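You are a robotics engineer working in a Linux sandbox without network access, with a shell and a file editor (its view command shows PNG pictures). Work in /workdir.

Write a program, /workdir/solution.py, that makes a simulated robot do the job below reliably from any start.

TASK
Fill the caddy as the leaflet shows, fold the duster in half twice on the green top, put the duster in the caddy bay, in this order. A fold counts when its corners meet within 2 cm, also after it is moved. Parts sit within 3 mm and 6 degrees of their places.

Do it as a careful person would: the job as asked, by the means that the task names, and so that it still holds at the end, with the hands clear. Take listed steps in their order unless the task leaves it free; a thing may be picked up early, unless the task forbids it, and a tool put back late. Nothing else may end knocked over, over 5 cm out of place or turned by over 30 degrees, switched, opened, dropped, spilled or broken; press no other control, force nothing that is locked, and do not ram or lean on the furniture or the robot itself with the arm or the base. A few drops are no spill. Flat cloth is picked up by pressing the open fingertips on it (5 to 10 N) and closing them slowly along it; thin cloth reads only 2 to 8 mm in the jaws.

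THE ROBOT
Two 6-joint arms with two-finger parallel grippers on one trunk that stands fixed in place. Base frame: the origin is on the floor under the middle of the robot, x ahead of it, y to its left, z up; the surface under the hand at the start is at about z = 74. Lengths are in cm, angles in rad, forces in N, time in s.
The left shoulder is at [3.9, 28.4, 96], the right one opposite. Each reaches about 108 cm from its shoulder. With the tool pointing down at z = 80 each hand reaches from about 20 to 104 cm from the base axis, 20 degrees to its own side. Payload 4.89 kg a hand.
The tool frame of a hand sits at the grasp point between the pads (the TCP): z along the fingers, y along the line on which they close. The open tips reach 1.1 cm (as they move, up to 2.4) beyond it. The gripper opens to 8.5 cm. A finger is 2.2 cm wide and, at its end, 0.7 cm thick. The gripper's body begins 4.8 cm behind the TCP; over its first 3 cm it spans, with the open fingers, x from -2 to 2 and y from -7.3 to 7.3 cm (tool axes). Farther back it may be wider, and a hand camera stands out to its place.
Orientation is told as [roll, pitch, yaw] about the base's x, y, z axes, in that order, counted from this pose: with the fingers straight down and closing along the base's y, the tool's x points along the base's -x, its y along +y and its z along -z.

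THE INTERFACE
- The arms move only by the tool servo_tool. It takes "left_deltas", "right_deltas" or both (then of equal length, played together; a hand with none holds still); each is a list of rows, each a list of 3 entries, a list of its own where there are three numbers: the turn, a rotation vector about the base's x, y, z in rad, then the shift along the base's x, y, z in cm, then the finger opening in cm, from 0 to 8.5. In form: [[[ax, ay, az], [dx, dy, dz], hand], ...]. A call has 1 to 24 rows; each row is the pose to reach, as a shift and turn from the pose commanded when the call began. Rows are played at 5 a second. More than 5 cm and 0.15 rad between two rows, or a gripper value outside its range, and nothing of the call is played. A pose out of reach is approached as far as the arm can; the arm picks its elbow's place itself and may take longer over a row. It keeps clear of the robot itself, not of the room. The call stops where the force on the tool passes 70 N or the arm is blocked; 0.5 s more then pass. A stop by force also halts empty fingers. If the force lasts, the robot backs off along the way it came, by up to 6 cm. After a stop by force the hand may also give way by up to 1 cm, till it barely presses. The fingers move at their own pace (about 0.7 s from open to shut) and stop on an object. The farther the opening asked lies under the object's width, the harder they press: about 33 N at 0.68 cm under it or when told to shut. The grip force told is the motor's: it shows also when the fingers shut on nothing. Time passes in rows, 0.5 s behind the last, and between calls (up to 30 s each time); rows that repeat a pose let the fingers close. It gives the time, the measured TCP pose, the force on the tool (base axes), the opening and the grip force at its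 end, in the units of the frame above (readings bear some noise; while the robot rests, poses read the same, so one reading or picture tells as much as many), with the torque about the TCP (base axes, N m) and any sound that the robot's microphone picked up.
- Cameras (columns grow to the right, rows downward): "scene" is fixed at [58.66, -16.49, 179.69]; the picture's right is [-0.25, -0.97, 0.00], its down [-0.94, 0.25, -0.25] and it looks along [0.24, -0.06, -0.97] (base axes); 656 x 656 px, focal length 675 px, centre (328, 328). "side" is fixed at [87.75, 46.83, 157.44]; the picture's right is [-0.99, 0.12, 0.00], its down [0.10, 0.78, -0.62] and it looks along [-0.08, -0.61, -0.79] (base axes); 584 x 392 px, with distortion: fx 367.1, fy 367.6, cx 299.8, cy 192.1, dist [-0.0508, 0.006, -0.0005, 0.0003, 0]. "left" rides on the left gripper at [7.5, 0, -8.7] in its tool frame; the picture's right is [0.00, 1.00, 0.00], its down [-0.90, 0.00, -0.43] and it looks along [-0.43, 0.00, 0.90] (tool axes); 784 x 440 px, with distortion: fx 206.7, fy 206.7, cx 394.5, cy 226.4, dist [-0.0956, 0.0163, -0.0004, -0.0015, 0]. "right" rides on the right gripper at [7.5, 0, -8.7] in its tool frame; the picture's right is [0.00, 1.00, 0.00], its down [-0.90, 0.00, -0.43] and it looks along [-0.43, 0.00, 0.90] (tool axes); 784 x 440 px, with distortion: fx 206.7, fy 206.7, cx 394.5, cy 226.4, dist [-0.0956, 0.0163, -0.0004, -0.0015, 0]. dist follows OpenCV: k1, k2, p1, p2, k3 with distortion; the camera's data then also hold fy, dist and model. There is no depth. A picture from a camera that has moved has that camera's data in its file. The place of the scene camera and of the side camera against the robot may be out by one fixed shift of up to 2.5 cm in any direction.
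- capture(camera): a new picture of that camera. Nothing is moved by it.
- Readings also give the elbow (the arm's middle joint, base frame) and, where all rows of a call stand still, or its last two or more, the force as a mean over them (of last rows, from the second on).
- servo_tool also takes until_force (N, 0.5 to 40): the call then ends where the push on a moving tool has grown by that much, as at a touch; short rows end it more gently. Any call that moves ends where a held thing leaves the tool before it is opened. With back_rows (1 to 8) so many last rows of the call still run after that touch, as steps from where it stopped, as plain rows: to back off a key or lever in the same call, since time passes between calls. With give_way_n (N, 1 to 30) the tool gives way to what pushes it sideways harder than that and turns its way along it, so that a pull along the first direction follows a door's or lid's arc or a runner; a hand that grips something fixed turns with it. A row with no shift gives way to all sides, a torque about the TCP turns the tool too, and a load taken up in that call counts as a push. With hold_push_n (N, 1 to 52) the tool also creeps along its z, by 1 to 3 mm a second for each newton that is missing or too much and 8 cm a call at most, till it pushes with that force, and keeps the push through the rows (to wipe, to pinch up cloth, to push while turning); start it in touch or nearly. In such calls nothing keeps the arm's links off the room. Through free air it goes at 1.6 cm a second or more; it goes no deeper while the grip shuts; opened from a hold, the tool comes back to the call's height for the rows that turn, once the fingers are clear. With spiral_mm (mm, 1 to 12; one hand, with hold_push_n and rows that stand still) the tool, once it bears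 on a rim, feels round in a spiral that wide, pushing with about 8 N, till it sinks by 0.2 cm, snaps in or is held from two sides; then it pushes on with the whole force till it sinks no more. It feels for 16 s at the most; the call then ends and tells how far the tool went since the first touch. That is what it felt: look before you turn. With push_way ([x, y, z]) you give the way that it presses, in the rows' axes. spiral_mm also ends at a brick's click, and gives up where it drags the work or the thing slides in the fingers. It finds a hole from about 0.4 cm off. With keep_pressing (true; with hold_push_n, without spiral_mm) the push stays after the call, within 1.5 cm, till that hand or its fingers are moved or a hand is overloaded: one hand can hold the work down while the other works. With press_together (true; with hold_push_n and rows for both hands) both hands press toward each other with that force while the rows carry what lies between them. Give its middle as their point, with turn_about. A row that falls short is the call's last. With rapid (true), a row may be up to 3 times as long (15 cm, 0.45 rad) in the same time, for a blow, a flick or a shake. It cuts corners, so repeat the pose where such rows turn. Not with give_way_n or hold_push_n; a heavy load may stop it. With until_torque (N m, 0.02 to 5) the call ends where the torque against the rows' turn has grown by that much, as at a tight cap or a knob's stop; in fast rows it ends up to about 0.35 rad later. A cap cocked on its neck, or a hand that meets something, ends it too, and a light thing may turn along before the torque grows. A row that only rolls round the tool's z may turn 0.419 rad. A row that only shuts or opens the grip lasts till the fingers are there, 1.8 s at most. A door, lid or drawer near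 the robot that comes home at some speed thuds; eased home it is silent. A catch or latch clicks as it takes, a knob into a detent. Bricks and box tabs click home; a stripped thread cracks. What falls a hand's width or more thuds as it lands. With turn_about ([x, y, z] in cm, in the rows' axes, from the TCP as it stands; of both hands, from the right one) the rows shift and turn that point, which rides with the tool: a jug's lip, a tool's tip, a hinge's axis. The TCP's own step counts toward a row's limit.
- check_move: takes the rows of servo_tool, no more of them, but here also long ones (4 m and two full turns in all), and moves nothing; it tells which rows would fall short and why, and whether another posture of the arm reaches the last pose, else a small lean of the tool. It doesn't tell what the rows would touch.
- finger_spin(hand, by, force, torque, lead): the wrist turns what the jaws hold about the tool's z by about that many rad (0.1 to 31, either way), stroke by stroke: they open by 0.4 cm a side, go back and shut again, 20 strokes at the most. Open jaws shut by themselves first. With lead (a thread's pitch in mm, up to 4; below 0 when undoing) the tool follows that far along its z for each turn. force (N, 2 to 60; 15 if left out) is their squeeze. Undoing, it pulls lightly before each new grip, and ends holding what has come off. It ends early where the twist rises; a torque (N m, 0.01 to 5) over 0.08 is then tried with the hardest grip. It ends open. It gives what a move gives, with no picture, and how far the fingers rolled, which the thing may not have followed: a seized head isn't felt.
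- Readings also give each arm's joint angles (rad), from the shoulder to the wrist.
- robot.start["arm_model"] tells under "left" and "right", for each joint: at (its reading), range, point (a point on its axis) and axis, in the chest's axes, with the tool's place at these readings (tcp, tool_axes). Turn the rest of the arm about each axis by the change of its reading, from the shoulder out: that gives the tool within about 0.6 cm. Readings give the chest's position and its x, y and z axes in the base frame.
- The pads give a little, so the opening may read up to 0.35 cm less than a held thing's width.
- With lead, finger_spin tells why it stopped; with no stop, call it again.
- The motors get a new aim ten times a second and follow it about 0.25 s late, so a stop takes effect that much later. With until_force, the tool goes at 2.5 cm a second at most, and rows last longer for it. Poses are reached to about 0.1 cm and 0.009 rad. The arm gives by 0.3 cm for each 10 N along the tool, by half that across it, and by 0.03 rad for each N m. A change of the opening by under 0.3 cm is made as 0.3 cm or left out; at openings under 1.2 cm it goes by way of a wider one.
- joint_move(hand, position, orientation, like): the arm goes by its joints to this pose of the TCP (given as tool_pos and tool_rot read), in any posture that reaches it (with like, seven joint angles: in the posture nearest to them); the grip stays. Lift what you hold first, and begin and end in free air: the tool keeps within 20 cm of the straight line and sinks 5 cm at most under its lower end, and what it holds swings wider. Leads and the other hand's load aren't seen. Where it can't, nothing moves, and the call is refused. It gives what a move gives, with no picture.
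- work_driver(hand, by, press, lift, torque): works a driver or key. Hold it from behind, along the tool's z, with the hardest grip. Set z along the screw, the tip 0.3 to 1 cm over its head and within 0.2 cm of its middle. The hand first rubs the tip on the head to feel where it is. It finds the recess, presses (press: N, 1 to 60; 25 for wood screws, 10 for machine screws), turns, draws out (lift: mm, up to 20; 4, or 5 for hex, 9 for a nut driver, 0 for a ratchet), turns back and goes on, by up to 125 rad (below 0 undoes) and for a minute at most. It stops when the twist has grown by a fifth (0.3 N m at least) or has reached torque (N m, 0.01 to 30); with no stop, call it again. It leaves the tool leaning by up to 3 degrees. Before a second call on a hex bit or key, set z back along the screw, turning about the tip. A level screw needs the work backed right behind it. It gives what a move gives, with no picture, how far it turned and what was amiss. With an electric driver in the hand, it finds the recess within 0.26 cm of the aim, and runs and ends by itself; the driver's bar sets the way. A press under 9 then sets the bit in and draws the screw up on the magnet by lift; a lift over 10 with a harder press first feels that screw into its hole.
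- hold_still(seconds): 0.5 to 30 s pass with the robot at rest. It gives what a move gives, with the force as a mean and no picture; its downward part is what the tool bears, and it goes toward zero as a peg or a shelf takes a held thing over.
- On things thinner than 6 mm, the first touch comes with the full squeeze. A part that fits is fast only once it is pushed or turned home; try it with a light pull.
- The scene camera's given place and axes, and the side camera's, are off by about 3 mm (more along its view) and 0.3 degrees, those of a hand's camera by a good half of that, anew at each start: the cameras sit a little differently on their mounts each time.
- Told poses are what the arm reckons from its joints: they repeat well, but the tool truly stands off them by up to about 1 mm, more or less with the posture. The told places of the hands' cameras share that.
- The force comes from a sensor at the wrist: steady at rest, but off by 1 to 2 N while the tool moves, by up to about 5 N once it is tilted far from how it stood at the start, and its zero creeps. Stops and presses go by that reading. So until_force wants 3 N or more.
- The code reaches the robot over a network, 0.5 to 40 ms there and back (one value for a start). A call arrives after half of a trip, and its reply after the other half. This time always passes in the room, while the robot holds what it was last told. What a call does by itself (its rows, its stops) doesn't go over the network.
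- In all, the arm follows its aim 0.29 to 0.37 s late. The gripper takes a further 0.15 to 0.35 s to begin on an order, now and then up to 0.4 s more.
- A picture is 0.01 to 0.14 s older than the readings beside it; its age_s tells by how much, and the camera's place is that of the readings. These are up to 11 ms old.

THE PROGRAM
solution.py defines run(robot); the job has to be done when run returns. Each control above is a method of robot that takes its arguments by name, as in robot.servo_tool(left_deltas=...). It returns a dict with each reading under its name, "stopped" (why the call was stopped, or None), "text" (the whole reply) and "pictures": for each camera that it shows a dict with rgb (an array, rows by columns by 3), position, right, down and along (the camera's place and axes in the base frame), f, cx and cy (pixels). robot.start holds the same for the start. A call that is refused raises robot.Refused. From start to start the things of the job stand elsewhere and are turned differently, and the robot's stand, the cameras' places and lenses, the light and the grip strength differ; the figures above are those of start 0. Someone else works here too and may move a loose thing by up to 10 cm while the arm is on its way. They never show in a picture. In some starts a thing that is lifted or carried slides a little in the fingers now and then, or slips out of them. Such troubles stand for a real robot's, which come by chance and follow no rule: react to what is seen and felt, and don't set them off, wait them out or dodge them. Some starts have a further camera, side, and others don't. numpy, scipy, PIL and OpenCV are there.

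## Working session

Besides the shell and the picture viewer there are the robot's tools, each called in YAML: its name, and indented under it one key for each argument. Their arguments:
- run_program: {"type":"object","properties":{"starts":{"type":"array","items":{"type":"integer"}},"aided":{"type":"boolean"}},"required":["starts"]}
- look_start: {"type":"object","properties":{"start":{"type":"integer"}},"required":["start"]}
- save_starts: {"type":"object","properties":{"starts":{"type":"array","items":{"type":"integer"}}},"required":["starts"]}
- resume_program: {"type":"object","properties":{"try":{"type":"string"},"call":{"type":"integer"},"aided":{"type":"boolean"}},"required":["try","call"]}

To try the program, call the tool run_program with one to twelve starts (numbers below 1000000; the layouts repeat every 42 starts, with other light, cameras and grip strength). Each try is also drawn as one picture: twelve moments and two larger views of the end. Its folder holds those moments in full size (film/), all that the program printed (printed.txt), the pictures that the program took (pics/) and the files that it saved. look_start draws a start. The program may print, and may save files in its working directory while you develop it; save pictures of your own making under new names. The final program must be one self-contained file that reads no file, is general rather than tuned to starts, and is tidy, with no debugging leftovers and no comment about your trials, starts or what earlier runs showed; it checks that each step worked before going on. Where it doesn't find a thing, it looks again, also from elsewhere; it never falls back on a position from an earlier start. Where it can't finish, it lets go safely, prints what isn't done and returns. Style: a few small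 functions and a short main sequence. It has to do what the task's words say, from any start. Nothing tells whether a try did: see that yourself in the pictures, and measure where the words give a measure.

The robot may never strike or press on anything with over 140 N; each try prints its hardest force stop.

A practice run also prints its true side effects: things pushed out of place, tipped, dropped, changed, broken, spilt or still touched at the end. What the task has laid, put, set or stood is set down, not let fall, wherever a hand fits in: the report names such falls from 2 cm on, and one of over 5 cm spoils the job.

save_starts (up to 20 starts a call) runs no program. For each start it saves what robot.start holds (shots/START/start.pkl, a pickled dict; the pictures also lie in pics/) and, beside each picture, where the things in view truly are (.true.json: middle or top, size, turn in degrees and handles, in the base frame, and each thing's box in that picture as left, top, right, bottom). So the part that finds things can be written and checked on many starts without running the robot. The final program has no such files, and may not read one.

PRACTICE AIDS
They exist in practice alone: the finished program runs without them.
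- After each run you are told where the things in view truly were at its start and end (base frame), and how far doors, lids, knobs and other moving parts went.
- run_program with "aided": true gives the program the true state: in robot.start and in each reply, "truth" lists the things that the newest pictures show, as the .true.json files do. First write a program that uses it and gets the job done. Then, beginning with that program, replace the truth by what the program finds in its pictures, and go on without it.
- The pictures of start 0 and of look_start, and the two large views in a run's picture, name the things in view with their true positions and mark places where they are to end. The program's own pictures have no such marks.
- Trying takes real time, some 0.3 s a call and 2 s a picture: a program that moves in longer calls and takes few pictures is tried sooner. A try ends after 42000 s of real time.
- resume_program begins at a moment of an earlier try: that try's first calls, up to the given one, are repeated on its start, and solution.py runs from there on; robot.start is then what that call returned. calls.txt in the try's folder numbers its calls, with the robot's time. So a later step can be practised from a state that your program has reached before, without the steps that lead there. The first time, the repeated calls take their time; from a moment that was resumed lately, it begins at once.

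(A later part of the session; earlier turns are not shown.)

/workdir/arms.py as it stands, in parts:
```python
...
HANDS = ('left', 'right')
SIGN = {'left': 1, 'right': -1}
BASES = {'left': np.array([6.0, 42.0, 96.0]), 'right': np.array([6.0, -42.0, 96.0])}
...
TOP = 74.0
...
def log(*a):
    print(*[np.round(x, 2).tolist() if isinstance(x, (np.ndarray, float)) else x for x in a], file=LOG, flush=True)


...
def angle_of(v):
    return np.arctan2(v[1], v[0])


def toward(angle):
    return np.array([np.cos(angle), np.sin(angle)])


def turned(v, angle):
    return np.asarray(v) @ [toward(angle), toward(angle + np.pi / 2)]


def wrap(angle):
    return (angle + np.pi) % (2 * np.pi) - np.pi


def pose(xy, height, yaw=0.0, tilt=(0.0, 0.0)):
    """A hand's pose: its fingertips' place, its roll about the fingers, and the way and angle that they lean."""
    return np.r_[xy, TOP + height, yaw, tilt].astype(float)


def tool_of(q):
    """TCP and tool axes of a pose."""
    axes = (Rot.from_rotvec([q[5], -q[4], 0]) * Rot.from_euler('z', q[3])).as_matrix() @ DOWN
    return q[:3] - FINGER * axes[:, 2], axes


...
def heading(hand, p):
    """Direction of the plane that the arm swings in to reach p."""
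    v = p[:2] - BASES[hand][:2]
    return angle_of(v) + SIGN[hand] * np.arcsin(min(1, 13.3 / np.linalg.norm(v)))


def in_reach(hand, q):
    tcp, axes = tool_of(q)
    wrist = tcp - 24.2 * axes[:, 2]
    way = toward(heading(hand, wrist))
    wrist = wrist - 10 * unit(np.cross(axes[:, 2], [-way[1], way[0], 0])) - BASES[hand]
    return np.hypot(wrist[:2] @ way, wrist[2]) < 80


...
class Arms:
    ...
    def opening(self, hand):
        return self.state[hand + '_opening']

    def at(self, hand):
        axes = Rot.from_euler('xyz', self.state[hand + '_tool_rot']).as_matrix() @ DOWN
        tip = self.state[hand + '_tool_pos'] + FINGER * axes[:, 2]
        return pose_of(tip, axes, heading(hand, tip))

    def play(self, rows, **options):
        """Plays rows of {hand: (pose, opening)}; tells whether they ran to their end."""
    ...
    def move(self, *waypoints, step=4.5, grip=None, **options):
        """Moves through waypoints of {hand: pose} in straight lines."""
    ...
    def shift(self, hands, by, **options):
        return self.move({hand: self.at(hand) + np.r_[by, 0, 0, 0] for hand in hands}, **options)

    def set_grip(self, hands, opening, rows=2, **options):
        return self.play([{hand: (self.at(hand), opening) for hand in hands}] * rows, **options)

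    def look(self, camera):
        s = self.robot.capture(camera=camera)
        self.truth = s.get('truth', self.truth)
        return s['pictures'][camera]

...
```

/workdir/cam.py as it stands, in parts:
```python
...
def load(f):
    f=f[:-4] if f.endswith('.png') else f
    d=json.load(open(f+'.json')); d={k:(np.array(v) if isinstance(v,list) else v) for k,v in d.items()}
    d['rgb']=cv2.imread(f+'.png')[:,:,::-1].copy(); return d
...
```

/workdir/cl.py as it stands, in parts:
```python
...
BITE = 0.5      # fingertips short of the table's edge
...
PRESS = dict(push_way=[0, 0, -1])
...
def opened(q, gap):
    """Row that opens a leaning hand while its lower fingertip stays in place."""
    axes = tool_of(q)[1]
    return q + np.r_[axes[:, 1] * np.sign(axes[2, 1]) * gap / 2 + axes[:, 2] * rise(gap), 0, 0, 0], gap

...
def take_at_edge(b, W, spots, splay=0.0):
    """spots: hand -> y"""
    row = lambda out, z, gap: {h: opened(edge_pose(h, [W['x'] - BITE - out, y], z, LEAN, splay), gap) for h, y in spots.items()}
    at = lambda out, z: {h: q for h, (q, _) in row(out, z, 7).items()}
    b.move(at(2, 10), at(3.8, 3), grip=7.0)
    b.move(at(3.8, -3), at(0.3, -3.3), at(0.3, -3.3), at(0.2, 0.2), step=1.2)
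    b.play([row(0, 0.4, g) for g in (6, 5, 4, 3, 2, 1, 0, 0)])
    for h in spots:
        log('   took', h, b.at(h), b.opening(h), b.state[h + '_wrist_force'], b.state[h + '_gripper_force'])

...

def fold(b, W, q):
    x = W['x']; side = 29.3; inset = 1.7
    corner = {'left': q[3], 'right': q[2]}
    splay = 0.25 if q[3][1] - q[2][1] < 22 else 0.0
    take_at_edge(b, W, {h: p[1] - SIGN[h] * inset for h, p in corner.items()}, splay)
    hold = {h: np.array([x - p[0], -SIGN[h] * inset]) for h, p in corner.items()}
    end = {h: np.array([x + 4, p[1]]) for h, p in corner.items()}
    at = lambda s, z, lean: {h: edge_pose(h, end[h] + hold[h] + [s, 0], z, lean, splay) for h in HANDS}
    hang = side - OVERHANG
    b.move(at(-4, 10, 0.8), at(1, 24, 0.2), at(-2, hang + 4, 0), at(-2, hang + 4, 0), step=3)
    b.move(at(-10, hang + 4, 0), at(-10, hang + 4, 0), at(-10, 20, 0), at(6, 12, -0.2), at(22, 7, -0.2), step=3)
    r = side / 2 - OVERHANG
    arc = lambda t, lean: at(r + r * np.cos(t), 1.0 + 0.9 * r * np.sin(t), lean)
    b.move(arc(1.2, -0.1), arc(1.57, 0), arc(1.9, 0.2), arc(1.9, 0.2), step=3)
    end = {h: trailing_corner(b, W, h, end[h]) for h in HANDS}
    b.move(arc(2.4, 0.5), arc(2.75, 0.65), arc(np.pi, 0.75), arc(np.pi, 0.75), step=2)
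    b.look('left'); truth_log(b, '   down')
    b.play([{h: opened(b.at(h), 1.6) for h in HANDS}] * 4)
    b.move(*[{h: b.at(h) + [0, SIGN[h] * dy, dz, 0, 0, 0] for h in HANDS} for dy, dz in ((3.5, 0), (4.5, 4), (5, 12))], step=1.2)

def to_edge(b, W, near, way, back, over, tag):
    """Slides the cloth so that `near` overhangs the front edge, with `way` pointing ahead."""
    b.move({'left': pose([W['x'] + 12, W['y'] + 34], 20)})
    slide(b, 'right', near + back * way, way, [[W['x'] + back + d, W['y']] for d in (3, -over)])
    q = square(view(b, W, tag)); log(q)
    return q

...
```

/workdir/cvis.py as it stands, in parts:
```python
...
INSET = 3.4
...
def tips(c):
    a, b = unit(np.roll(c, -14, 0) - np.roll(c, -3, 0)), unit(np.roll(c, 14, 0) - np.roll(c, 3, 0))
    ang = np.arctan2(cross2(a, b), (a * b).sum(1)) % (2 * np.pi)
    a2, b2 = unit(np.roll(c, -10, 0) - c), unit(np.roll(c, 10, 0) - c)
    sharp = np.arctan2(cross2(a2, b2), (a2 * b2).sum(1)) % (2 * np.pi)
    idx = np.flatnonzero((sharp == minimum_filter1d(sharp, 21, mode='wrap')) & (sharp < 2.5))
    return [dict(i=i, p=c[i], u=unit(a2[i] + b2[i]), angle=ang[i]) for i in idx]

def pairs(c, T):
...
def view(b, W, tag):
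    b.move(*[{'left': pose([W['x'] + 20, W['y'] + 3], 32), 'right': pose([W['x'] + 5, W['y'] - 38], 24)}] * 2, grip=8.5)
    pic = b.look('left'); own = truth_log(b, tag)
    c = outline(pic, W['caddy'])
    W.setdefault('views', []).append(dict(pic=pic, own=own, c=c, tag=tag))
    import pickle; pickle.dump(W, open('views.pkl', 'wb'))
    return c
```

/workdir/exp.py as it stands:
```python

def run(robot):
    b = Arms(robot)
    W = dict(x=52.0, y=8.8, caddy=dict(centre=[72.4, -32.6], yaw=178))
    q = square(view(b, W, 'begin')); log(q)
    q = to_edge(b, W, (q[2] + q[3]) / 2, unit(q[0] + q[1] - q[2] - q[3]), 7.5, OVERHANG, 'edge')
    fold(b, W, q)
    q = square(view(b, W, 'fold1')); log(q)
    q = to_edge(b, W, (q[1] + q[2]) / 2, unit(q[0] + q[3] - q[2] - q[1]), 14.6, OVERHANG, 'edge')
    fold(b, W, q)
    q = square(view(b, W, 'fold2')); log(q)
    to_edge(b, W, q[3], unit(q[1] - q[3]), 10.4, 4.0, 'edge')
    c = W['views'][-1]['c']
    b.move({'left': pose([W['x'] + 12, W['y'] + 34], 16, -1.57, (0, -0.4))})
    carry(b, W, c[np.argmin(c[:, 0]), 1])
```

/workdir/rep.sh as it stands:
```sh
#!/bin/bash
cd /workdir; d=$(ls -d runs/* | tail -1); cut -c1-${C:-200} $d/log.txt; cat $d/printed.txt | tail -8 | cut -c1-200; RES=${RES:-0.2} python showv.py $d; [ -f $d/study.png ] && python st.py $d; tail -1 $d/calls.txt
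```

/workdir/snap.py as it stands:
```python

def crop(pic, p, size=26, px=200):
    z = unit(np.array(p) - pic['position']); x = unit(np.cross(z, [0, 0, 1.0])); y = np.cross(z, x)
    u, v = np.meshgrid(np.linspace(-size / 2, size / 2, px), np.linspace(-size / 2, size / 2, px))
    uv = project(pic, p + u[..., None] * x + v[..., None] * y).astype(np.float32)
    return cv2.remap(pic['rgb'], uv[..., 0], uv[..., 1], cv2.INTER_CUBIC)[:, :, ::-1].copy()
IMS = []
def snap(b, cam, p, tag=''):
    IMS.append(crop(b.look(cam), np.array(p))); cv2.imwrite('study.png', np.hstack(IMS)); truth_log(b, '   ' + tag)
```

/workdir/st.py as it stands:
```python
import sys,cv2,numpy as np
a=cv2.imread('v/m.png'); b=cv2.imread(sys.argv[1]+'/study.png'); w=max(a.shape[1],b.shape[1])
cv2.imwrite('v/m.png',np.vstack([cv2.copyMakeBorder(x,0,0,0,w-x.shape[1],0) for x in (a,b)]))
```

View /workdir/v/m.png

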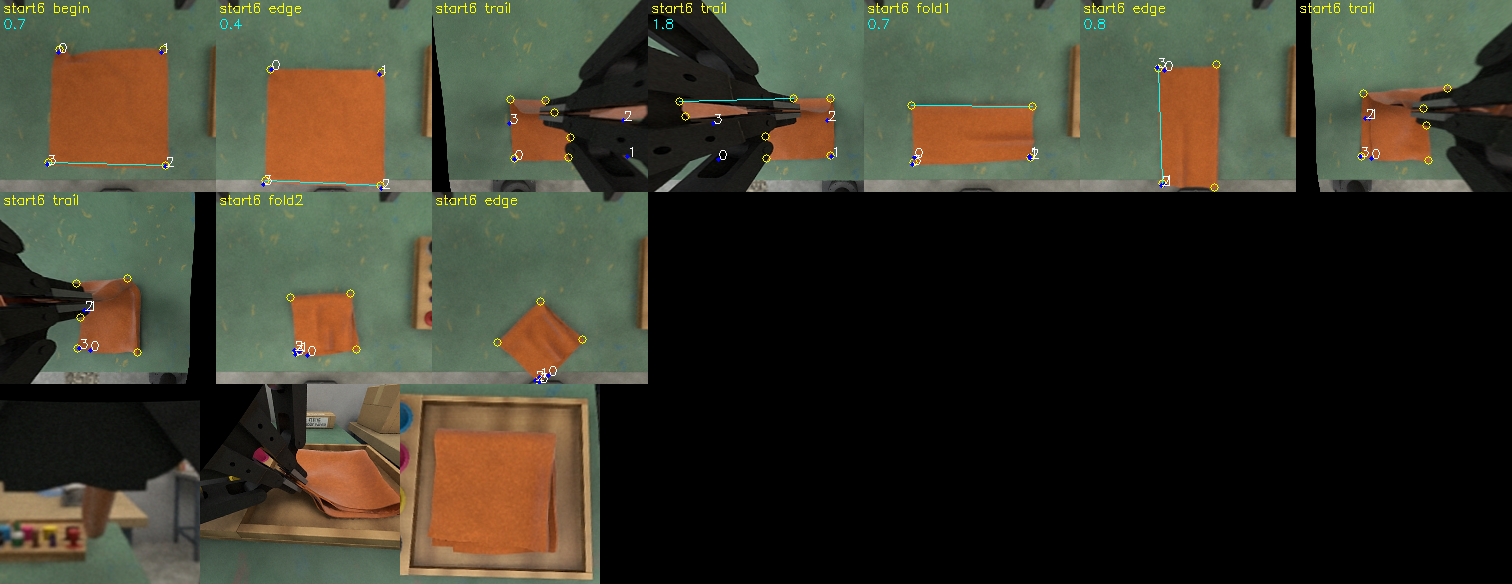

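```bash
cd /workdir; python - <<'E'
s=open('cl.py').read()
s=s.replace("[W['x'] - BITE - out, y]","[W['x'] - BITE - out - splay, y]")
s=s.replace("at(0.3, -3.3), at(0.3, -3.3), at(0.2, 0.2), step=1.2)","at(0.5, -3.3), at(0.5, -3.3), at(0.4, 0.5), step=1.2)").replace("row(0, 0.4, g)","row(0, 0.6, g)")
s=s.replace("def fold(b, W, q):","def fold(b, W, q, length):")
s=s.replace("hold = {h: np.array([x - p[0], -SIGN[h] * inset])","depth = x - splay - (q[:2, 0].mean() - length) + 0.6; log('   depth', depth)\n    hold = {h: np.array([depth, -SIGN[h] * inset])")
s=s.replace("opened(b.at(h), 1.6)","opened(b.at(h), 2.4)")
open('cl.py','w').write(s)
s=open('exp.py').read()
s=s.replace("    q = to_edge(b, W, (q[2] + q[3])","    L = np.linalg.norm(q[0] - q[3]); q = to_edge(b, W, (q[2] + q[3])").replace("    q = to_edge(b, W, (q[1] + q[2])","    L = np.linalg.norm(q[0] - q[1]); q = to_edge(b, W, (q[1] + q[2])").replace("fold(b, W, q)","fold(b, W, q, L)")
open('exp.py','w').write(s)
E
cat arms.py cvis.py cl.py snap.py exp.py > solution.py; cat old/fill.py
```

```text
def truth_all(b):
    b.look('right')
    return {t['name']: t for t in b.truth}

def fill(b, T):
    b.go(left=([45, 55, 106], tool_axes(0.3)))
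    for n, (hx, hy, r, h, w, tip) in PARTS.items():
        def hole():
            c = T['caddy']; a = np.radians(c['yaw'])
            return np.array(c['centre'][:2]) + hx * np.array([np.cos(a), np.sin(a)]) + hy * np.array([-np.sin(a), np.cos(a)])
        posts = [(*T[m]['centre'][:2], PARTS[m][2], T[m]['foot_top_z'][1]) for m in PARTS if m != n]
        plans = []
        for lean in np.radians([0, 10, 20, 30, 40]):
            hz = tip + 2.35 * np.cos(lean) + 1.1 * np.sin(lean)
            s1, y1 = best_yaw('right', np.array([*T[n]['centre'][:2], TOP + hz]), lean, w + 1.6, posts)
            s2, y2 = best_yaw('right', np.array([*hole(), TOP + 0.7 + hz]), lean, w + 0.9, posts)
            plans.append((min(s1, s2) - 0.8 * lean, lean, hz, y1, y2, s1, s2))
        _, lean, hz, y1, y2, s1, s2 = max(plans, key=lambda p: p[0])
        log(n, 'lean', lean, 'yaws', y1, y2, 'clear', s1, s2)
        if y1 is None or y2 is None:
            continue
        b.go(right=([*T[n]['centre'][:2], TOP + 11], tool_axes(y1, lean), w + 1.6), hold=2)
        old = np.array(T[n]['centre']); T.update(truth_all(b))
        if np.linalg.norm(old - T[n]['centre']) > 0.2:
            log('   MOVED', old, T[n]['centre'])
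            b.go(right=([*T[n]['centre'][:2], TOP + 11], tool_axes(y1, lean), w + 1.6), hold=2)
        b.go(right=([*T[n]['centre'][:2], TOP + hz],), step=2.5)
        s = b.go(right=(None, None, w - 0.7), hold=3)
        log('   grip', s['right_opening'], s['right_gripper_force'], s['right_wrist_force'])
        s = b.go(right=(b.pos('right') + [0, 0, 8],), hold=0)
        s = b.go(right=([*hole(), TOP + hz + 8], tool_axes(y2, lean)), hold=0)
        s = b.go(right=([*hole(), TOP + hz + 2.8],), hold=2, step=2.5)
        T.update(truth_all(b))
        off = np.array(T[n]['centre']) - b.pos('right') - [0, 0, h / 2 - hz]
        log('   held', s['right_opening'], off, T[n]['tilt'], b.pos('right')[:2] - hole())
        s = b.go(right=([*hole(), TOP + hz + 0.2],), step=0.3, hold=0, until_force=11)
        log('   down', s['stopped'], b.pos('right')[2] - hz, s['right_wrist_force'])
        if b.pos('right')[2] - hz > 75.5:
            s = b.go(right=(None,), hold=3, hold_push_n=12, spiral_mm=4, push_way=[0, 0, -1])
            log('   spiral', s['stopped'], b.pos('right') - [*hole(), hz], s['right_wrist_force'], s['t'], [l for l in s['text'].split('\n') if not l.startswith(('left', 'right', 'chest', 't:'))])
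        b.go(right=(None, None, w + 0.9), hold=2)
        b.go(right=([*b.pos('right')[:2], TOP + 11],), step=3)
        T.update(truth_all(b))
        log('   end', np.array(T[n]['centre'][:2]) - hole(), T[n]['foot_top_z'], T[n]['tilt'], T['caddy']['centre'], T['caddy']['yaw'], b.s['t'])
```

resume_program:
  try: "017_start6"
  call: 186
  aided: true

```text
start 6: the program ran to its end; ended at 488 s after 70 calls; force stops 0; side effects: none; picture: runs/027_start6/film.png
truly, at the start (base frame, cm): caddy middle [72.4, -32.6, 75.1], turned 178.0 degrees; cyan ink pot middle [84.9, 3.5, 76.1], turned -32.0 degrees; magenta ink pot middle [75.4, -8.6, 76.1], turned 79.0 degrees; yellow ink pot middle [61.7, 8.7, 76.1], turned -135.0 degrees; black ink pot middle [57.2, -2.5, 76.1], turned 173.0 degrees; stand magnifier middle [70.8, 2.4, 76.4], turned -96.0 degrees; dropper bottle middle [92.8, -16.3, 77.5], turned -34.0 degrees; small dabber middle [69.3, 13.7, 76.6], turned -75.0 degrees; round proof stamp middle [84.5, 11.2, 76.5], turned -95.0 degrees; marking crayon middle [88.4, -3.8, 76.3], turned -116.0 degrees; duster middle [69.0, 43.5, 75.9], its own corners [[72.8, 42.4, 74.1], [76.6, 39.2, 76.4], [66.3, 50.0, 74.1], [68.5, 53.0, 74.1]], 23% lying open; green top top [87.0, 10.0, 74.0], turned -90.0 degrees; caddy bay top [72.1, -38.7, 74.8], turned 178.0 degrees
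truly, at the end (base frame, cm): caddy middle [72.4, -32.6, 75.1], turned 178.0 degrees; cyan ink pot middle [80.5, -25.7, 76.9], turned -28.0 degrees; magenta ink pot middle [75.3, -25.5, 76.9], turned 79.0 degrees; yellow ink pot middle [70.0, -25.3, 76.9], turned -135.0 degrees; black ink pot middle [64.8, -25.1, 76.9], turned 173.0 degrees; stand magnifier middle [81.2, -19.4, 77.2], turned -96.0 degrees; dropper bottle middle [76.4, -19.3, 78.3], turned -34.0 degrees; small dabber middle [72.6, -19.1, 77.4], turned -75.0 degrees; round proof stamp middle [64.5, -18.8, 77.3], turned -95.0 degrees; marking crayon middle [68.9, -19.0, 77.1], turned -116.0 degrees; duster middle [71.6, -37.6, 75.2], its own corners [[64.9, -30.8, 75.0], [65.1, -30.5, 75.1], [65.2, -30.5, 76.0], [65.2, -30.2, 74.9]], 26% lying open; green top top [87.0, 10.0, 74.0], turned -90.0 degrees; caddy bay top [72.1, -38.7, 74.8], turned 178.0 degrees; proof paper carton middle [114.0, -38.0, 76.5], turned -93.0 degrees
```

```bash
cd /workdir; RES=0.25 ./rep.sh
```

```text
begin t 340.1 [[82.9, 21.7, 76.2], [82.9, -4.0, 75.8], [54.4, -5.0, 74.6], [54.9, 24.4, 74.1]] open 0.97
[[83.7, 23.81], [83.7, -5.25], [54.5, -5.25], [54.5, 23.82]]
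edge t 356.7 [[78.6, 22.2, 75.1], [77.6, -4.8, 75.8], [49.1, -5.4, 73.6], [50.0, 23.9, 73.1]] open 1.0
[[78.89, 23.22], [78.53, -6.0], [49.9, -5.65], [50.26, 23.57]]
   took left [51.5, 21.84, 74.78, -1.57, 0.85, -0.0] 0.19 [-1.1, -2.6, 2.7] 44.2
   took right [51.54, -3.96, 74.75, 1.58, 0.85, 0.01] 0.17 [-0.6, 0.2, 3.8] 44.1
   depth 3.09
   look t 378.6 [[57.1, 22.7, 74.1], [57.5, -5.6, 74.1], [66.6, -4.9, 87.8], [66.6, 23.5, 87.5]] open 0.52
   corner left [57.0, 23.37]
   look t 378.6 [[57.1, 22.7, 74.1], [57.5, -5.6, 74.1], [66.6, -4.9, 87.8], [66.6, 23.5, 87.5]] open 0.52
   corner right [57.32, -6.0]
   down t 381.2 [[57.2, 22.6, 74.1], [57.5, -5.6, 74.1], [58.5, -5.3, 77.1], [58.5, 23.2, 76.8]] open 0.51
fold1 t 389.8 [[57.2, 22.8, 74.1], [57.6, -5.7, 74.1], [57.8, -5.9, 74.9], [57.3, 23.5, 74.1]] open 0.52
[[71.9, 23.49], [72.15, -6.2], [57.56, -6.32], [57.31, 23.37]]
edge t 407.2 [[78.4, 16.3, 74.1], [50.0, 16.1, 73.9], [49.8, 16.0, 74.6], [79.1, 16.3, 74.2]] open 0.51
[[79.36, 16.26], [79.36, 1.63], [49.63, 1.62], [49.62, 16.25]]
   took left [51.32, 14.51, 74.81, -1.68, 0.84, -0.28] 0.29 [-0.1, -2.4, 5.0] 43.3
   took right [51.32, 3.33, 74.74, 1.68, 0.83, 0.28] 0.24 [-0.5, 0.0, 5.2] 44.1
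   depth 2.68
   look t 428.2 [[57.3, 17.3, 74.9], [66.4, 15.7, 86.5], [66.4, 15.7, 87.0], [57.3, 18.2, 74.5]] open 0.29
   corner left [56.72, 18.09]
   look t 428.2 [[57.3, 17.3, 74.9], [66.4, 15.7, 86.5], [66.4, 15.7, 87.0], [57.3, 18.2, 74.5]] open 0.29
   corner right [56.21, 3.24]
   down t 430.8 [[57.6, 17.0, 74.4], [58.5, 17.6, 76.1], [58.1, 17.6, 76.6], [57.7, 17.9, 74.2]] open 0.25
fold2 t 439.5 [[57.7, 17.0, 74.2], [57.7, 17.6, 74.3], [57.6, 17.7, 75.0], [57.8, 17.9, 74.1]] open 0.26
[[72.41, 17.55], [71.95, 2.61], [57.17, 3.08], [57.64, 18.01]]
edge t 456.2 [[48.9, 8.1, 73.9], [48.5, 8.6, 73.9], [48.3, 8.5, 75.0], [48.3, 8.8, 73.7]] open 0.28
[[69.07, 8.84], [58.79, -1.91], [47.95, 8.46], [58.23, 19.21]]
   took right [51.56, 8.3, 75.06, 1.57, 0.87, 0.0] 0.43 [1.0, -0.9, 10.0] 43.8
   up t 472.2 [[60.4, 8.1, 104.5], [60.5, 8.6, 105.0], [60.6, 8.6, 105.2], [60.3, 8.8, 104.7]] open 0.09
   down t 481.2 [[66.2, -32.4, 78.8], [66.2, -31.9, 79.4], [66.2, -31.9, 79.6], [66.6, -31.7, 79.0]] open 0.25
   end t 487.9 [[64.9, -30.8, 75.0], [65.1, -30.5, 75.1], [65.2, -30.5, 76.0], [65.2, -30.2, 74.9]] open 0.26
256 487.9 s capture
```

```bash
cd /workdir; cp cl.py old/cl_027.py; sed -n '/^PARTS/,$p' old/base.py; ls shots/0 shots/0/pics; python - <<'E'
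import json,glob,numpy as np
for n in range(20):
    f=sorted(glob.glob(f'shots/{n}/pics/*scene.true.json'))[0]; T=json.load(open(f)); T=T if isinstance(T,list) else T['things']
    T={t['name']:t for t in T}; P=np.array([t['centre'] for k,t in T.items() if any(w in k for w in('pot','magn','dropper','dabber','stamp','crayon'))])
    g=T['green top']['top']; c=T['caddy']
    print(n,g[0]-35,g[1],np.round(c['centre'][:2]).tolist(),round(c['yaw']),len(P),P[:,:2].min(0).round().tolist(),P[:,:2].max(0).round().tolist(),np.round(T['duster']['centre'][:2]).tolist() if 'duster' in T else None, len(glob.glob(f'shots/{n}/pics/*side.png')))
E
```

```text
PARTS = {
    'cyan ink pot': (-7.8, -7.2, 1.6, 4.2, 3.2, 2.3), 'magenta ink pot': (-2.6, -7.2, 1.6, 4.2, 3.2, 2.3),
    'yellow ink pot': (2.6, -7.2, 1.6, 4.2, 3.2, 2.3), 'black ink pot': (7.8, -7.2, 1.6, 4.2, 3.2, 2.3),
    'stand magnifier': (-8.3, -13.5, 2.0, 4.8, 4.0, 2.1), 'dropper bottle': (-3.5, -13.5, 1.3, 7.0, 2.6, 2.3),
    'small dabber': (0.3, -13.5, 1.1, 5.2, 1.7, 2.6), 'marking crayon': (3.9, -13.5, 0.8, 4.6, 1.6, 2.1),
    'round proof stamp': (8.4, -13.5, 1.8, 5.0, 2.5, 2.6)}


def stretch(hand, p, R):
    w = p - 24.2 * R[:, 2] - BASES[hand]
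    phi = np.arctan2(w[1], w[0]) + (1 if hand == 'left' else -1) * np.arcsin(min(1, 13.3 / np.hypot(w[0], w[1])))
    k = np.cross(R[:, 2], [-np.sin(phi), np.cos(phi), 0])
    w = w - 10 * k / max(np.linalg.norm(k), 1e-6)
    return np.hypot(w @ [np.cos(phi), np.sin(phi), 0], w[2])


def clearance(p, R, w, posts):
    balls = [(x, s * (w / 2 + 0.35), z, 0.5) for x in (-0.7, 0.7) for s in (-1, 1) for z in (1.9, 0.8, -0.3, -1.4)]
    balls += [(0, s * (w / 2 + y), z, r) for s in (-1, 1) for y, z, r in ((1.2, -2.4, 1.4), (1.8, -4.8, 1.8))]
    balls += [(0, 0, -7.5, 3.2), (7.5, 0, -9.5, 2.5)]
    balls = np.array(balls); c = p + balls[:, :3] @ R.T
    gap = 9.0
    for x, y, r, top in posts:
        d = np.hypot(np.maximum(np.hypot(c[:, 0] - x, c[:, 1] - y) - r, 0), np.maximum(c[:, 2] - top, 0)) - balls[:, 3]
        gap = min(gap, d.min())
    return gap


def best_yaw(hand, p, lean, w, posts):
    best = (-np.inf, None)
    for yaw in np.radians(np.arange(-100, 101, 5)):
        R = tool_axes(yaw, lean)
        if max(stretch(hand, p + [0, 0, dz], R) for dz in (0, 7)) < 80.3:
            best = max(best, (min(clearance(p, R, w, posts), 1.2) - 0.15 * abs(yaw), yaw))
    return best
shots/0:
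pics
start.pkl

shots/0/pics:
000_left.json
000_left.png
000_left.true.json
000_right.json
000_right.png
000_right.true.json
000_scene.json
000_scene.png
000_scene.true.json
000_side.json
000_side.png
000_side.true.json
0 57.0 -15.0 [78.0, -46.0] -86 9 [61.0, -30.0] [98.0, -1.0] [72.0, 15.0] 1
1 57.0 -15.0 [77.0, -58.0] -105 9 [65.0, -36.0] [93.0, 4.0] [80.0, 21.0] 1
2 57.0 -10.0 [84.0, -47.0] -86 9 [71.0, -30.0] [97.0, -4.0] [72.0, 16.0] 1
3 52.0 -10.0 [70.0, -48.0] -19 9 [59.0, -24.0] [94.0, 4.0] [74.0, 26.0] 1
4 52.0 -5.0 [73.0, -45.0] -158 9 [70.0, -28.0] [95.0, 10.0] [67.0, 23.0] 1
5 57.0 -10.0 [80.0, -51.0] -156 9 [64.0, -23.0] [98.0, -4.0] [79.0, 17.0] 1
6 52.0 10.0 [72.0, -33.0] 178 9 [57.0, -16.0] [93.0, 14.0] [69.0, 44.0] 1
7 52.0 0.0 [75.0, -34.0] -104 9 [60.0, -14.0] [90.0, 22.0] [74.0, 34.0] 1
8 57.0 -10.0 [82.0, -55.0] -85 9 [68.0, -34.0] [92.0, 5.0] [79.0, 24.0] 1
9 62.0 0.0 [81.0, -39.0] -171 9 [64.0, -14.0] [102.0, 10.0] [87.0, 32.0] 1
10 52.0 -20.0 [72.0, -56.0] -167 9 [57.0, -33.0] [93.0, -8.0] [74.0, 6.0] 1
11 57.0 -10.0 [73.0, -40.0] -165 9 [66.0, -22.0] [94.0, 9.0] [70.0, 25.0] 1
12 57.0 -15.0 [82.0, -47.0] -74 9 [68.0, -27.0] [96.0, -2.0] [78.0, 20.0] 1
13 52.0 -20.0 [75.0, -52.0] -71 9 [56.0, -32.0] [94.0, -6.0] [67.0, 17.0] 1
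14 57.0 -20.0 [74.0, -58.0] 172 9 [65.0, -31.0] [99.0, -6.0] [71.0, 14.0] 1
15 52.0 -10.0 [71.0, -52.0] -179 9 [56.0, -39.0] [93.0, 12.0] [76.0, 20.0] 1
16 52.0 0.0 [72.0, -33.0] -100 9 [59.0, -12.0] [94.0, 18.0] [68.0, 35.0] 1
17 57.0 -10.0 [78.0, -48.0] 107 9 [64.0, -27.0] [103.0, 4.0] [79.0, 27.0] 1
18 62.0 -5.0 [91.0, -38.0] -175 9 [69.0, -25.0] [105.0, 8.0] [86.0, 32.0] 1
19 52.0 -20.0 [74.0, -51.0] -93 9 [61.0, -30.0] [91.0, -3.0] [74.0, 13.0] 1
```

View /workdir/shots/7/pics/000_scene.png

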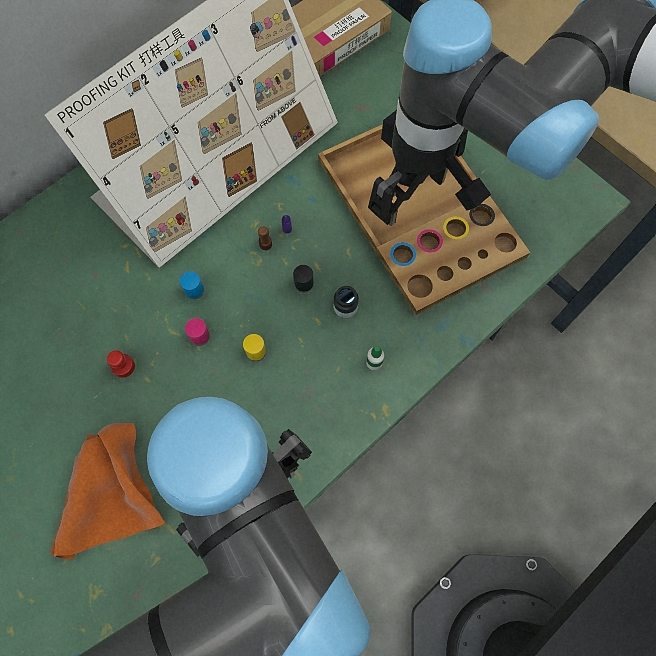

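```bash
cd /workdir; grep -n "^def " old/cl.py | tr '\n' ' '; awk '/^def (relay|pinch_pose|flat|lay)/{p=1} /^def (fold|smooth|pinch\()/{p=0} p' old/cl.py | head -60
```

```text
5:def project(pic, points): 15:def outline(pic, caddy, z=TOP + 0.2, res=0.125): 33:def unit(v): 36:def cross2(a, b): 39:def tips(c): 48:def pairs(c, T): 67:def angle_of(v): 70:def wrap(a): 73:def heading(hand, p): 77:def tip_pose(hand, tip, R): 87:def tip_of(b, h): 90:def yaw_of(R): 93:def route(b, points, step=4.0, **kw): 110:def truth_log(b, tag): 115:def pinch_pose(hand, p, u, turn=0.0): 130:def rise(gap): 134:def pinch(b, spots, gap=4.4, push=7, slide=1.0): 148:def view(b, W, tag): 157:def let_go(b, last, away): 162:def rot2(v, a): 165:def relay(b, W, corners): 194:def fold(b, held, goal, drop=4.4): 207:def true_corner(own, k): 211:def smooth(b, corners, start=6.5, push=4): 225:def square(c): def pinch_pose(hand, p, u, turn=0.0):
    """Yaw and lean for closing along u at p, leaving room to turn by `turn` afterwards."""
    h = heading(hand, p)
    first = h + wrap(angle_of(u) + np.pi / 2 - h)
    best = None
    for yaw in (first, h + wrap(first + np.pi - h)):
        for lean in np.arange(0, 0.6, 0.03) * np.sign(np.cos(yaw - h)):
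            R = tool_axes(yaw, lean)
            if stretch(hand, np.array([*p, TOP]) - REACH * R[:, 2], R) < 79.8:
                cost = max(abs(yaw - h), abs(yaw + turn - h)) - 0.3 * SIGN[hand] * -np.sin(yaw)
                if best is None or cost < best[0]:
                    best = (cost, yaw, lean)
                break
    return best and best[1:]

def rise(gap):
    """How much shorter the fingers are when open."""
    return 5.67 - np.sqrt(32.5 - (gap / 2 - 0.6) ** 2)

def relay(b, W, corners):
    """corners: hand -> (tip, u). Lift by both and lay down, moving away from the robot."""
    v = corners['left'][0] - corners['right'][0]
    a0 = angle_of(v) - np.pi / 2
    goal = {h: np.array([1, -SIGN[h]]) for h in corners}
    turn = {h: wrap(angle_of(goal[h]) - angle_of(rot2(u, -a0))) for h, (p, u) in corners.items()}
    # the inner finger ends on the far outer side if the cloth lay beyond the hands, else on the near inner side
    flip = rot2(corners['left'][1] + corners['right'][1], -a0)[0] > 0
    turn = {h: SIGN[h] * np.pi / 2 * flip - a0 for h in corners}
    spots = {h: (p, u, *pinch_pose(h, p + 3 * u, u, turn[h])) for h, (p, u) in corners.items()}
    route(b, [{h: ([*(p + 2 * u), TOP + 16], yaw) for h, (p, u, yaw, _) in spots.items()}], step=4.8)
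    missed = pinch(b, spots)
    if not missed:
        P = {h: tip_of(b, h)[:2] for h in spots}
        d = np.linalg.norm(P['left'] - P['right']); m = (P['left'] + P['right']) / 2
        def at(m, z, k, t):
            e = rot2([0, d / 2], a0 * (1 - k))
            return {h: ([*(m + SIGN[h] * e), TOP + z], spots[h][2] - a0 * k + (turn[h] + a0) * t) for h in spots}
        x, y = W['x'], W['y']
        top = np.array([x + 8, y])
        route(b, [at(m, 8, 0, 0)] + [at(m + (top - m) * k, 8 + 24 * min(1, 1.5 * k), k, k / 2) for k in (0.33, 0.66, 1)], step=4.5)
        path = [at(np.array([x + dx, y]), z, 1, t) for dx, z, t in ((-5, 31, .5), (-5, 20, .5), (12, 12, .75), (25, 4.5, 1), (30, 0.8, 1))]
        last = path[-1]
        route(b, path, step=3)
        log('   laid', tip_of(b, 'left'), tip_of(b, 'right'), b.s['left_opening'], b.s['right_opening'])
    else:
        last = {h: (tip_of(b, h), spots[h][2]) for h in spots}
    let_go(b, last, {h: unit(np.array([1.0, SIGN[h]])) for h in spots})
```

```bash
cd /workdir; cat > flat.py <<'E'

def pinch_pose(h, tip):
    """Pose on the table just inside a tip of the cloth, closing across it as far as the arm's reach allows."""
    p = tip['p'] + INSET * tip['u']
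    ahead = heading(h, p)
    turn = wrap(2 * (angle_of(tip['u']) - ahead)) / 2
    yaws = [(ahead + np.clip(turn, -most, most), lean) for lean, most in ((0, 1.6), (0.15, 1.0), (0.3, 0.8), (0.45, 0.6), (0.6, 0.4))]
    return next((q for q in (pose(p, 1.1 * np.sin(lean), yaw, lean * toward(yaw)) for yaw, lean in yaws) if in_reach(h, q)), None)

def up(q, by):
    return q + [0, 0, by, 0, 0, 0]

def pinch(b, spots):
    b.move({h: up(q, 16) for h, q in spots.items()})
    hands = list(spots)
    for gap in (3.8, 5.0):
        at = lambda z: {h: up(spots[h], z) for h in hands}
        b.move(at(3), at(1.8), grip=gap)
        for h in hands:
            b.move({h: up(spots[h], -0.8)}, step=0.45, until_force=4)
        b.set_grip(hands, gap, 2, hold_push_n=7, **PRESS)
        b.play([{h: (b.at(h), g) for h in hands} for g in (*np.linspace(gap, 0, 6), 0)], hold_push_n=7, **PRESS)
        log('   pinch', [(h, b.at(h)[:3].round(1).tolist(), b.opening(h)) for h in hands])
        hands = [h for h in hands if b.opening(h) < 0.08]
        if not hands:
            return True
    return False

def let_go(b, hands):
    b.set_grip(hands, 3.5, 3)
    b.shift(hands, [0, 0, 12])

def trail(b, W, tip):
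    h = next(h for h in HANDS if pinch_pose(h, tip) is not None)
    if h == 'right':
        b.move({'left': pose([W['x'] + 5, W['y'] + 38], 24)})
    if pinch(b, {h: pinch_pose(h, tip)}):
        at = lambda dy, z: {h: pose([W['x'] + 18, W['y'] + dy], z, heading(h, np.array([W['x'] + 18, W['y']])))}
        b.move({h: up(b.at(h), 25)}, at(-10, 42), at(-15, 42))
        b.move(at(12, 10), at(24, 2), step=4)
    let_go(b, [h])

def spread(b, W, first, second):
    options = [{h: pinch_pose(h, t) for h, t in zip(HANDS, pair)} for pair in ((first, second), (second, first))]
    options = [o for o in options if all(q is not None for q in o.values())]
    if not options:
        return False
    spots = min(options, key=lambda o: sum(np.linalg.norm(q[:3] - BASES[h]) ** 4 for h, q in o.items()))
    if pinch(b, spots):
        here = (spots['left'] + spots['right'])[:2] / 2
        span = spots['left'][:2] - here
        turn = wrap(np.pi / 2 - angle_of(span))
        span *= 1 - 0.3 / np.linalg.norm(span)
        at = lambda xy, z, k=1: {h: pose(xy + SIGN[h] * turned(span, k * turn), z, q[3] + k * turn) for h, q in spots.items()}
        front = np.array([W['x'], W['y']])
        b.move(at(here, 10, 0), *[at(here + (front + [8, 0] - here) * k, 10 + 22 * min(1, 1.5 * k), k) for k in (0.33, 0.66, 1)])
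        b.move(*[at(front + [dx, 0], z) for dx, z in ((-5, 31), (-5, 20), (12, 12), (25, 4.5), (31, 1.5))], step=3)
        log('   laid', [b.opening(h) for h in HANDS])
    let_go(b, HANDS)
    return True

def flatten(b, W, n=6):
    held = []
    for k in range(n):
        c = view(b, W, 'step %d' % k)
        T = tips(c); area = cv2.contourArea(c.astype(np.float32))
        stale = lambda t: any(np.linalg.norm(t['p'] - p) < 7 for p in held)
        Q = sorted(((cost + 1.5 * (stale(s) + stale(t)), s, t) for cost, s, t in pairs(c, T)), key=lambda q: q[0])
        log('   area', area, 'pairs', [(round(q[0], 1), q[1]['p'].round(1).tolist(), q[2]['p'].round(1).tolist()) for q in Q[:2]])
        if area > 0.92 * 29.3 ** 2:
            return True
        if any(spread(b, W, *q[1:]) for q in Q if q[0] < 5):
            held = [b.at(h)[:2] for h in HANDS]
        else:
            t = max(T, key=lambda t: np.linalg.norm(t['p'] - c.mean(0)) - 4 * t['angle'] - 5 * stale(t))
            log('   trail', t['p'])
            trail(b, W, t)
            held = []
    view(b, W, 'end')
E
cat > fill.py <<'E'

PARTS = {
    'cyan ink pot': (-7.8, -7.2, 1.6, 4.2, 3.2, 2.3), 'magenta ink pot': (-2.6, -7.2, 1.6, 4.2, 3.2, 2.3),
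    'yellow ink pot': (2.6, -7.2, 1.6, 4.2, 3.2, 2.3), 'black ink pot': (7.8, -7.2, 1.6, 4.2, 3.2, 2.3),
    'stand magnifier': (-8.3, -13.5, 2.0, 4.8, 4.0, 2.1), 'dropper bottle': (-3.5, -13.5, 1.3, 7.0, 2.6, 2.3),
    'small dabber': (0.3, -13.5, 1.1, 5.2, 1.7, 2.6), 'marking crayon': (3.9, -13.5, 0.8, 4.6, 1.6, 2.1),
    'round proof stamp': (8.4, -13.5, 1.8, 5.0, 2.5, 2.6)}

def clearance(q, w, posts):
    p, R = tool_of(q)
    balls = [(x, s * (w / 2 + 0.35), z, 0.5) for x in (-0.7, 0.7) for s in (-1, 1) for z in (1.9, 0.8, -0.3, -1.4)]
    balls += [(0, s * (w / 2 + y), z, r) for s in (-1, 1) for y, z, r in ((1.2, -2.4, 1.4), (1.8, -4.8, 1.8))]
    balls += [(0, 0, -7.5, 3.2), (7.5, 0, -9.5, 2.5)]
    balls = np.array(balls); c = p + balls[:, :3] @ R.T
    gap = 9.0
    for x, y, r, top in posts:
        d = np.hypot(np.maximum(np.hypot(c[:, 0] - x, c[:, 1] - y) - r, 0), np.maximum(c[:, 2] - top, 0)) - balls[:, 3]
        gap = min(gap, d.min())
    return gap

def grasp(xy, z, yaw, lean):
    return pose(xy + np.sin(lean) * toward(yaw), z + 1.1 * np.sin(lean), yaw, lean * toward(yaw))

def best_yaw(h, xy, z, lean, w, posts):
    best = (-np.inf, None)
    for yaw in np.radians(np.arange(-100, 101, 5)):
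        q = grasp(xy, z, yaw, lean)
        if in_reach(h, q) and in_reach(h, up(q, 7)):
            best = max(best, (min(clearance(q, w, posts), 1.2) - 0.15 * abs(yaw), yaw))
    return best

DATA = []
def shot(b, T, h, tag):
    pic = b.look(h); T.update({t['name']: t for t in b.truth})
    DATA.append(dict(tag=tag, pic=pic, truth=b.truth, t=b.state['t']))

def fill(b, T):
    x = T['green top']['top'][0] - 35
    def hole(hx, hy):
        return np.array(T['caddy']['centre'][:2]) + turned([hx, hy], np.radians(T['caddy']['yaw']))
    b.move({'left': pose([x + 5, 25], 32, 0, (0.25, 0))}); b.set_grip(HANDS, 8.5); shot(b, T, 'left', 'survey')
    b.move({'left': pose([45, 55], 30, 0.3)})
    for y in (0, -22, -44):
        b.move(*[{'right': pose([x + 15, y], 30, 0, (0.25, 0))}] * 2); shot(b, T, 'right', 'survey')
    for yaw in (-1.3, 0, 1.3):
        b.move(*[{'right': pose(hole(0, -9) + [0, 0], 11, yaw)}] * 2); shot(b, T, 'right', 'calib')
    for n, (hx, hy, r, ht, w, tip) in PARTS.items():
        posts = [(*T[m]['centre'][:2], PARTS[m][2], T[m]['foot_top_z'][1]) for m in PARTS if m != n]
        xy = lambda: np.array(T[n]['centre'][:2])
        for attempt in range(3):
            if T[n]['tilt'] > 20:
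                break
            plans = []
            for lean in np.radians([0, 10, 20, 30, 40]):
                s1, y1 = best_yaw('right', xy(), tip, lean, w + 1.6, posts)
                s2, y2 = best_yaw('right', hole(hx, hy), tip + 0.7, lean, w + 0.9, posts)
                plans.append((min(s1, s2) - 0.8 * lean, lean, y1, y2, s1, s2))
            score, lean, y1, y2, s1, s2 = max(plans, key=lambda p: p[0])
            h = 'right'; goal = lambda: hole(hx, hy); floor = 0.8
            if score < -0.5:
                h = 'left' if np.linalg.norm(xy() - BASES['left'][:2]) < np.linalg.norm(xy() - BASES['right'][:2]) else 'right'
                lean = max(np.radians([0, 10, 20, 30, 40, 50]), key=lambda l: best_yaw(h, xy(), tip, l, w + 1.6, posts)[0] - l)
                y1 = y2 = best_yaw(h, xy(), tip, lean, w + 1.6, posts)[1]
                spot = max((np.array([x + dx, y]) for dx in (6, 10, 14) for y in range(-10, 6, 3)), key=lambda s: min(np.linalg.norm(s - p[:2]) for p in posts))
                goal = lambda: spot; floor = 0
                if h == 'left': b.move({'right': pose([x, -45], 25)})
            log(n, h, 'lean', lean, 'yaws', y1, y2, 'clear', s1, s2)
            b.move({h: up(b.at(h), 3)}, *[{h: up(grasp(xy(), tip, y1, lean), 7)}] * 2, grip=w + 1.6)
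            old = xy(); shot(b, T, h, 'pick ' + n)
            if np.linalg.norm(old - xy()) > 0.5:
                log('   MOVED', old, xy()); continue
            b.move({h: grasp(xy(), tip, y1, lean)}, step=2.5)
            b.set_grip([h], w - 0.7, 4)
            if abs(b.opening(h) - w) > 0.4:
                log('   MISSED', b.opening(h)); b.set_grip([h], w + 1.6); b.shift([h], [0, 0, 8]); shot(b, T, h, 'missed ' + n); continue
            q = grasp(goal(), tip + floor, y2, lean)
            if not b.move({h: up(b.at(h), 8.5)}, {h: up(q, 8)}, {h: up(q, 2.8)}, {h: up(q, 2.8)}):
                log('   LOST', b.state['t'], b.at(h)); b.move({h: up(b.at(h), 6)}, grip=8.5); b.set_grip([h], 8.5, 6); shot(b, T, h, 'lost ' + n); log('     ', T[n]['centre'], T[n]['tilt']); continue
            shot(b, T, h, 'place ' + n)
            off = np.array(T[n]['centre']) - np.r_[goal(), TOP + floor + 2.8 + ht / 2]
            if np.linalg.norm(off) > 0.2 or T[n]['tilt'] > 2: log('   held', off, T[n]['tilt'])
            q = grasp(goal(), tip + floor, y2, lean)
            b.move({h: up(q, -0.9)}, step=0.3, until_force=11)
            if floor and b.at(h)[2] - q[2] > 0.7:
                b.set_grip([h], w - 0.7, 3, hold_push_n=12, spiral_mm=4, **PRESS)
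                log('   spiral', b.at(h) - q, b.state['t'])
            b.set_grip([h], w + 0.9, 3)
            b.shift([h], [0, 0, 8], step=3)
            shot(b, T, h, 'seated ' + n)
            if h == 'left': b.move({'left': pose([45, 55], 30, 0.3)})
            if floor:
                if T[n]['foot_top_z'][0] > 74.9: log('   HIGH', T[n]['foot_top_z'])
                break
    import pickle; pickle.dump(DATA, open('data.pkl', 'wb'))
E
cat > exp.py <<'E'

def run(robot):
    b = Arms(robot)
    T = {t['name']: t for t in b.truth}
    fill(b, T)
    c = T['caddy']; a = np.radians(c['yaw'])
    W = dict(x=T['green top']['top'][0] - 35, y=max(2, c['centre'][1] + abs(11 * np.sin(a)) + abs(17 * np.cos(a)) + 24), caddy=c)
    log('W', W['x'], W['y'], b.state['t'])
    b.shift(['right'], [0, 0, 10])
    flatten(b, W, 5)
E
cat arms.py cvis.py cl.py flat.py fill.py snap.py exp.py > solution.py; python -c "import ast;ast.parse(open('solution.py').read())"
```

```text
(no output)
```

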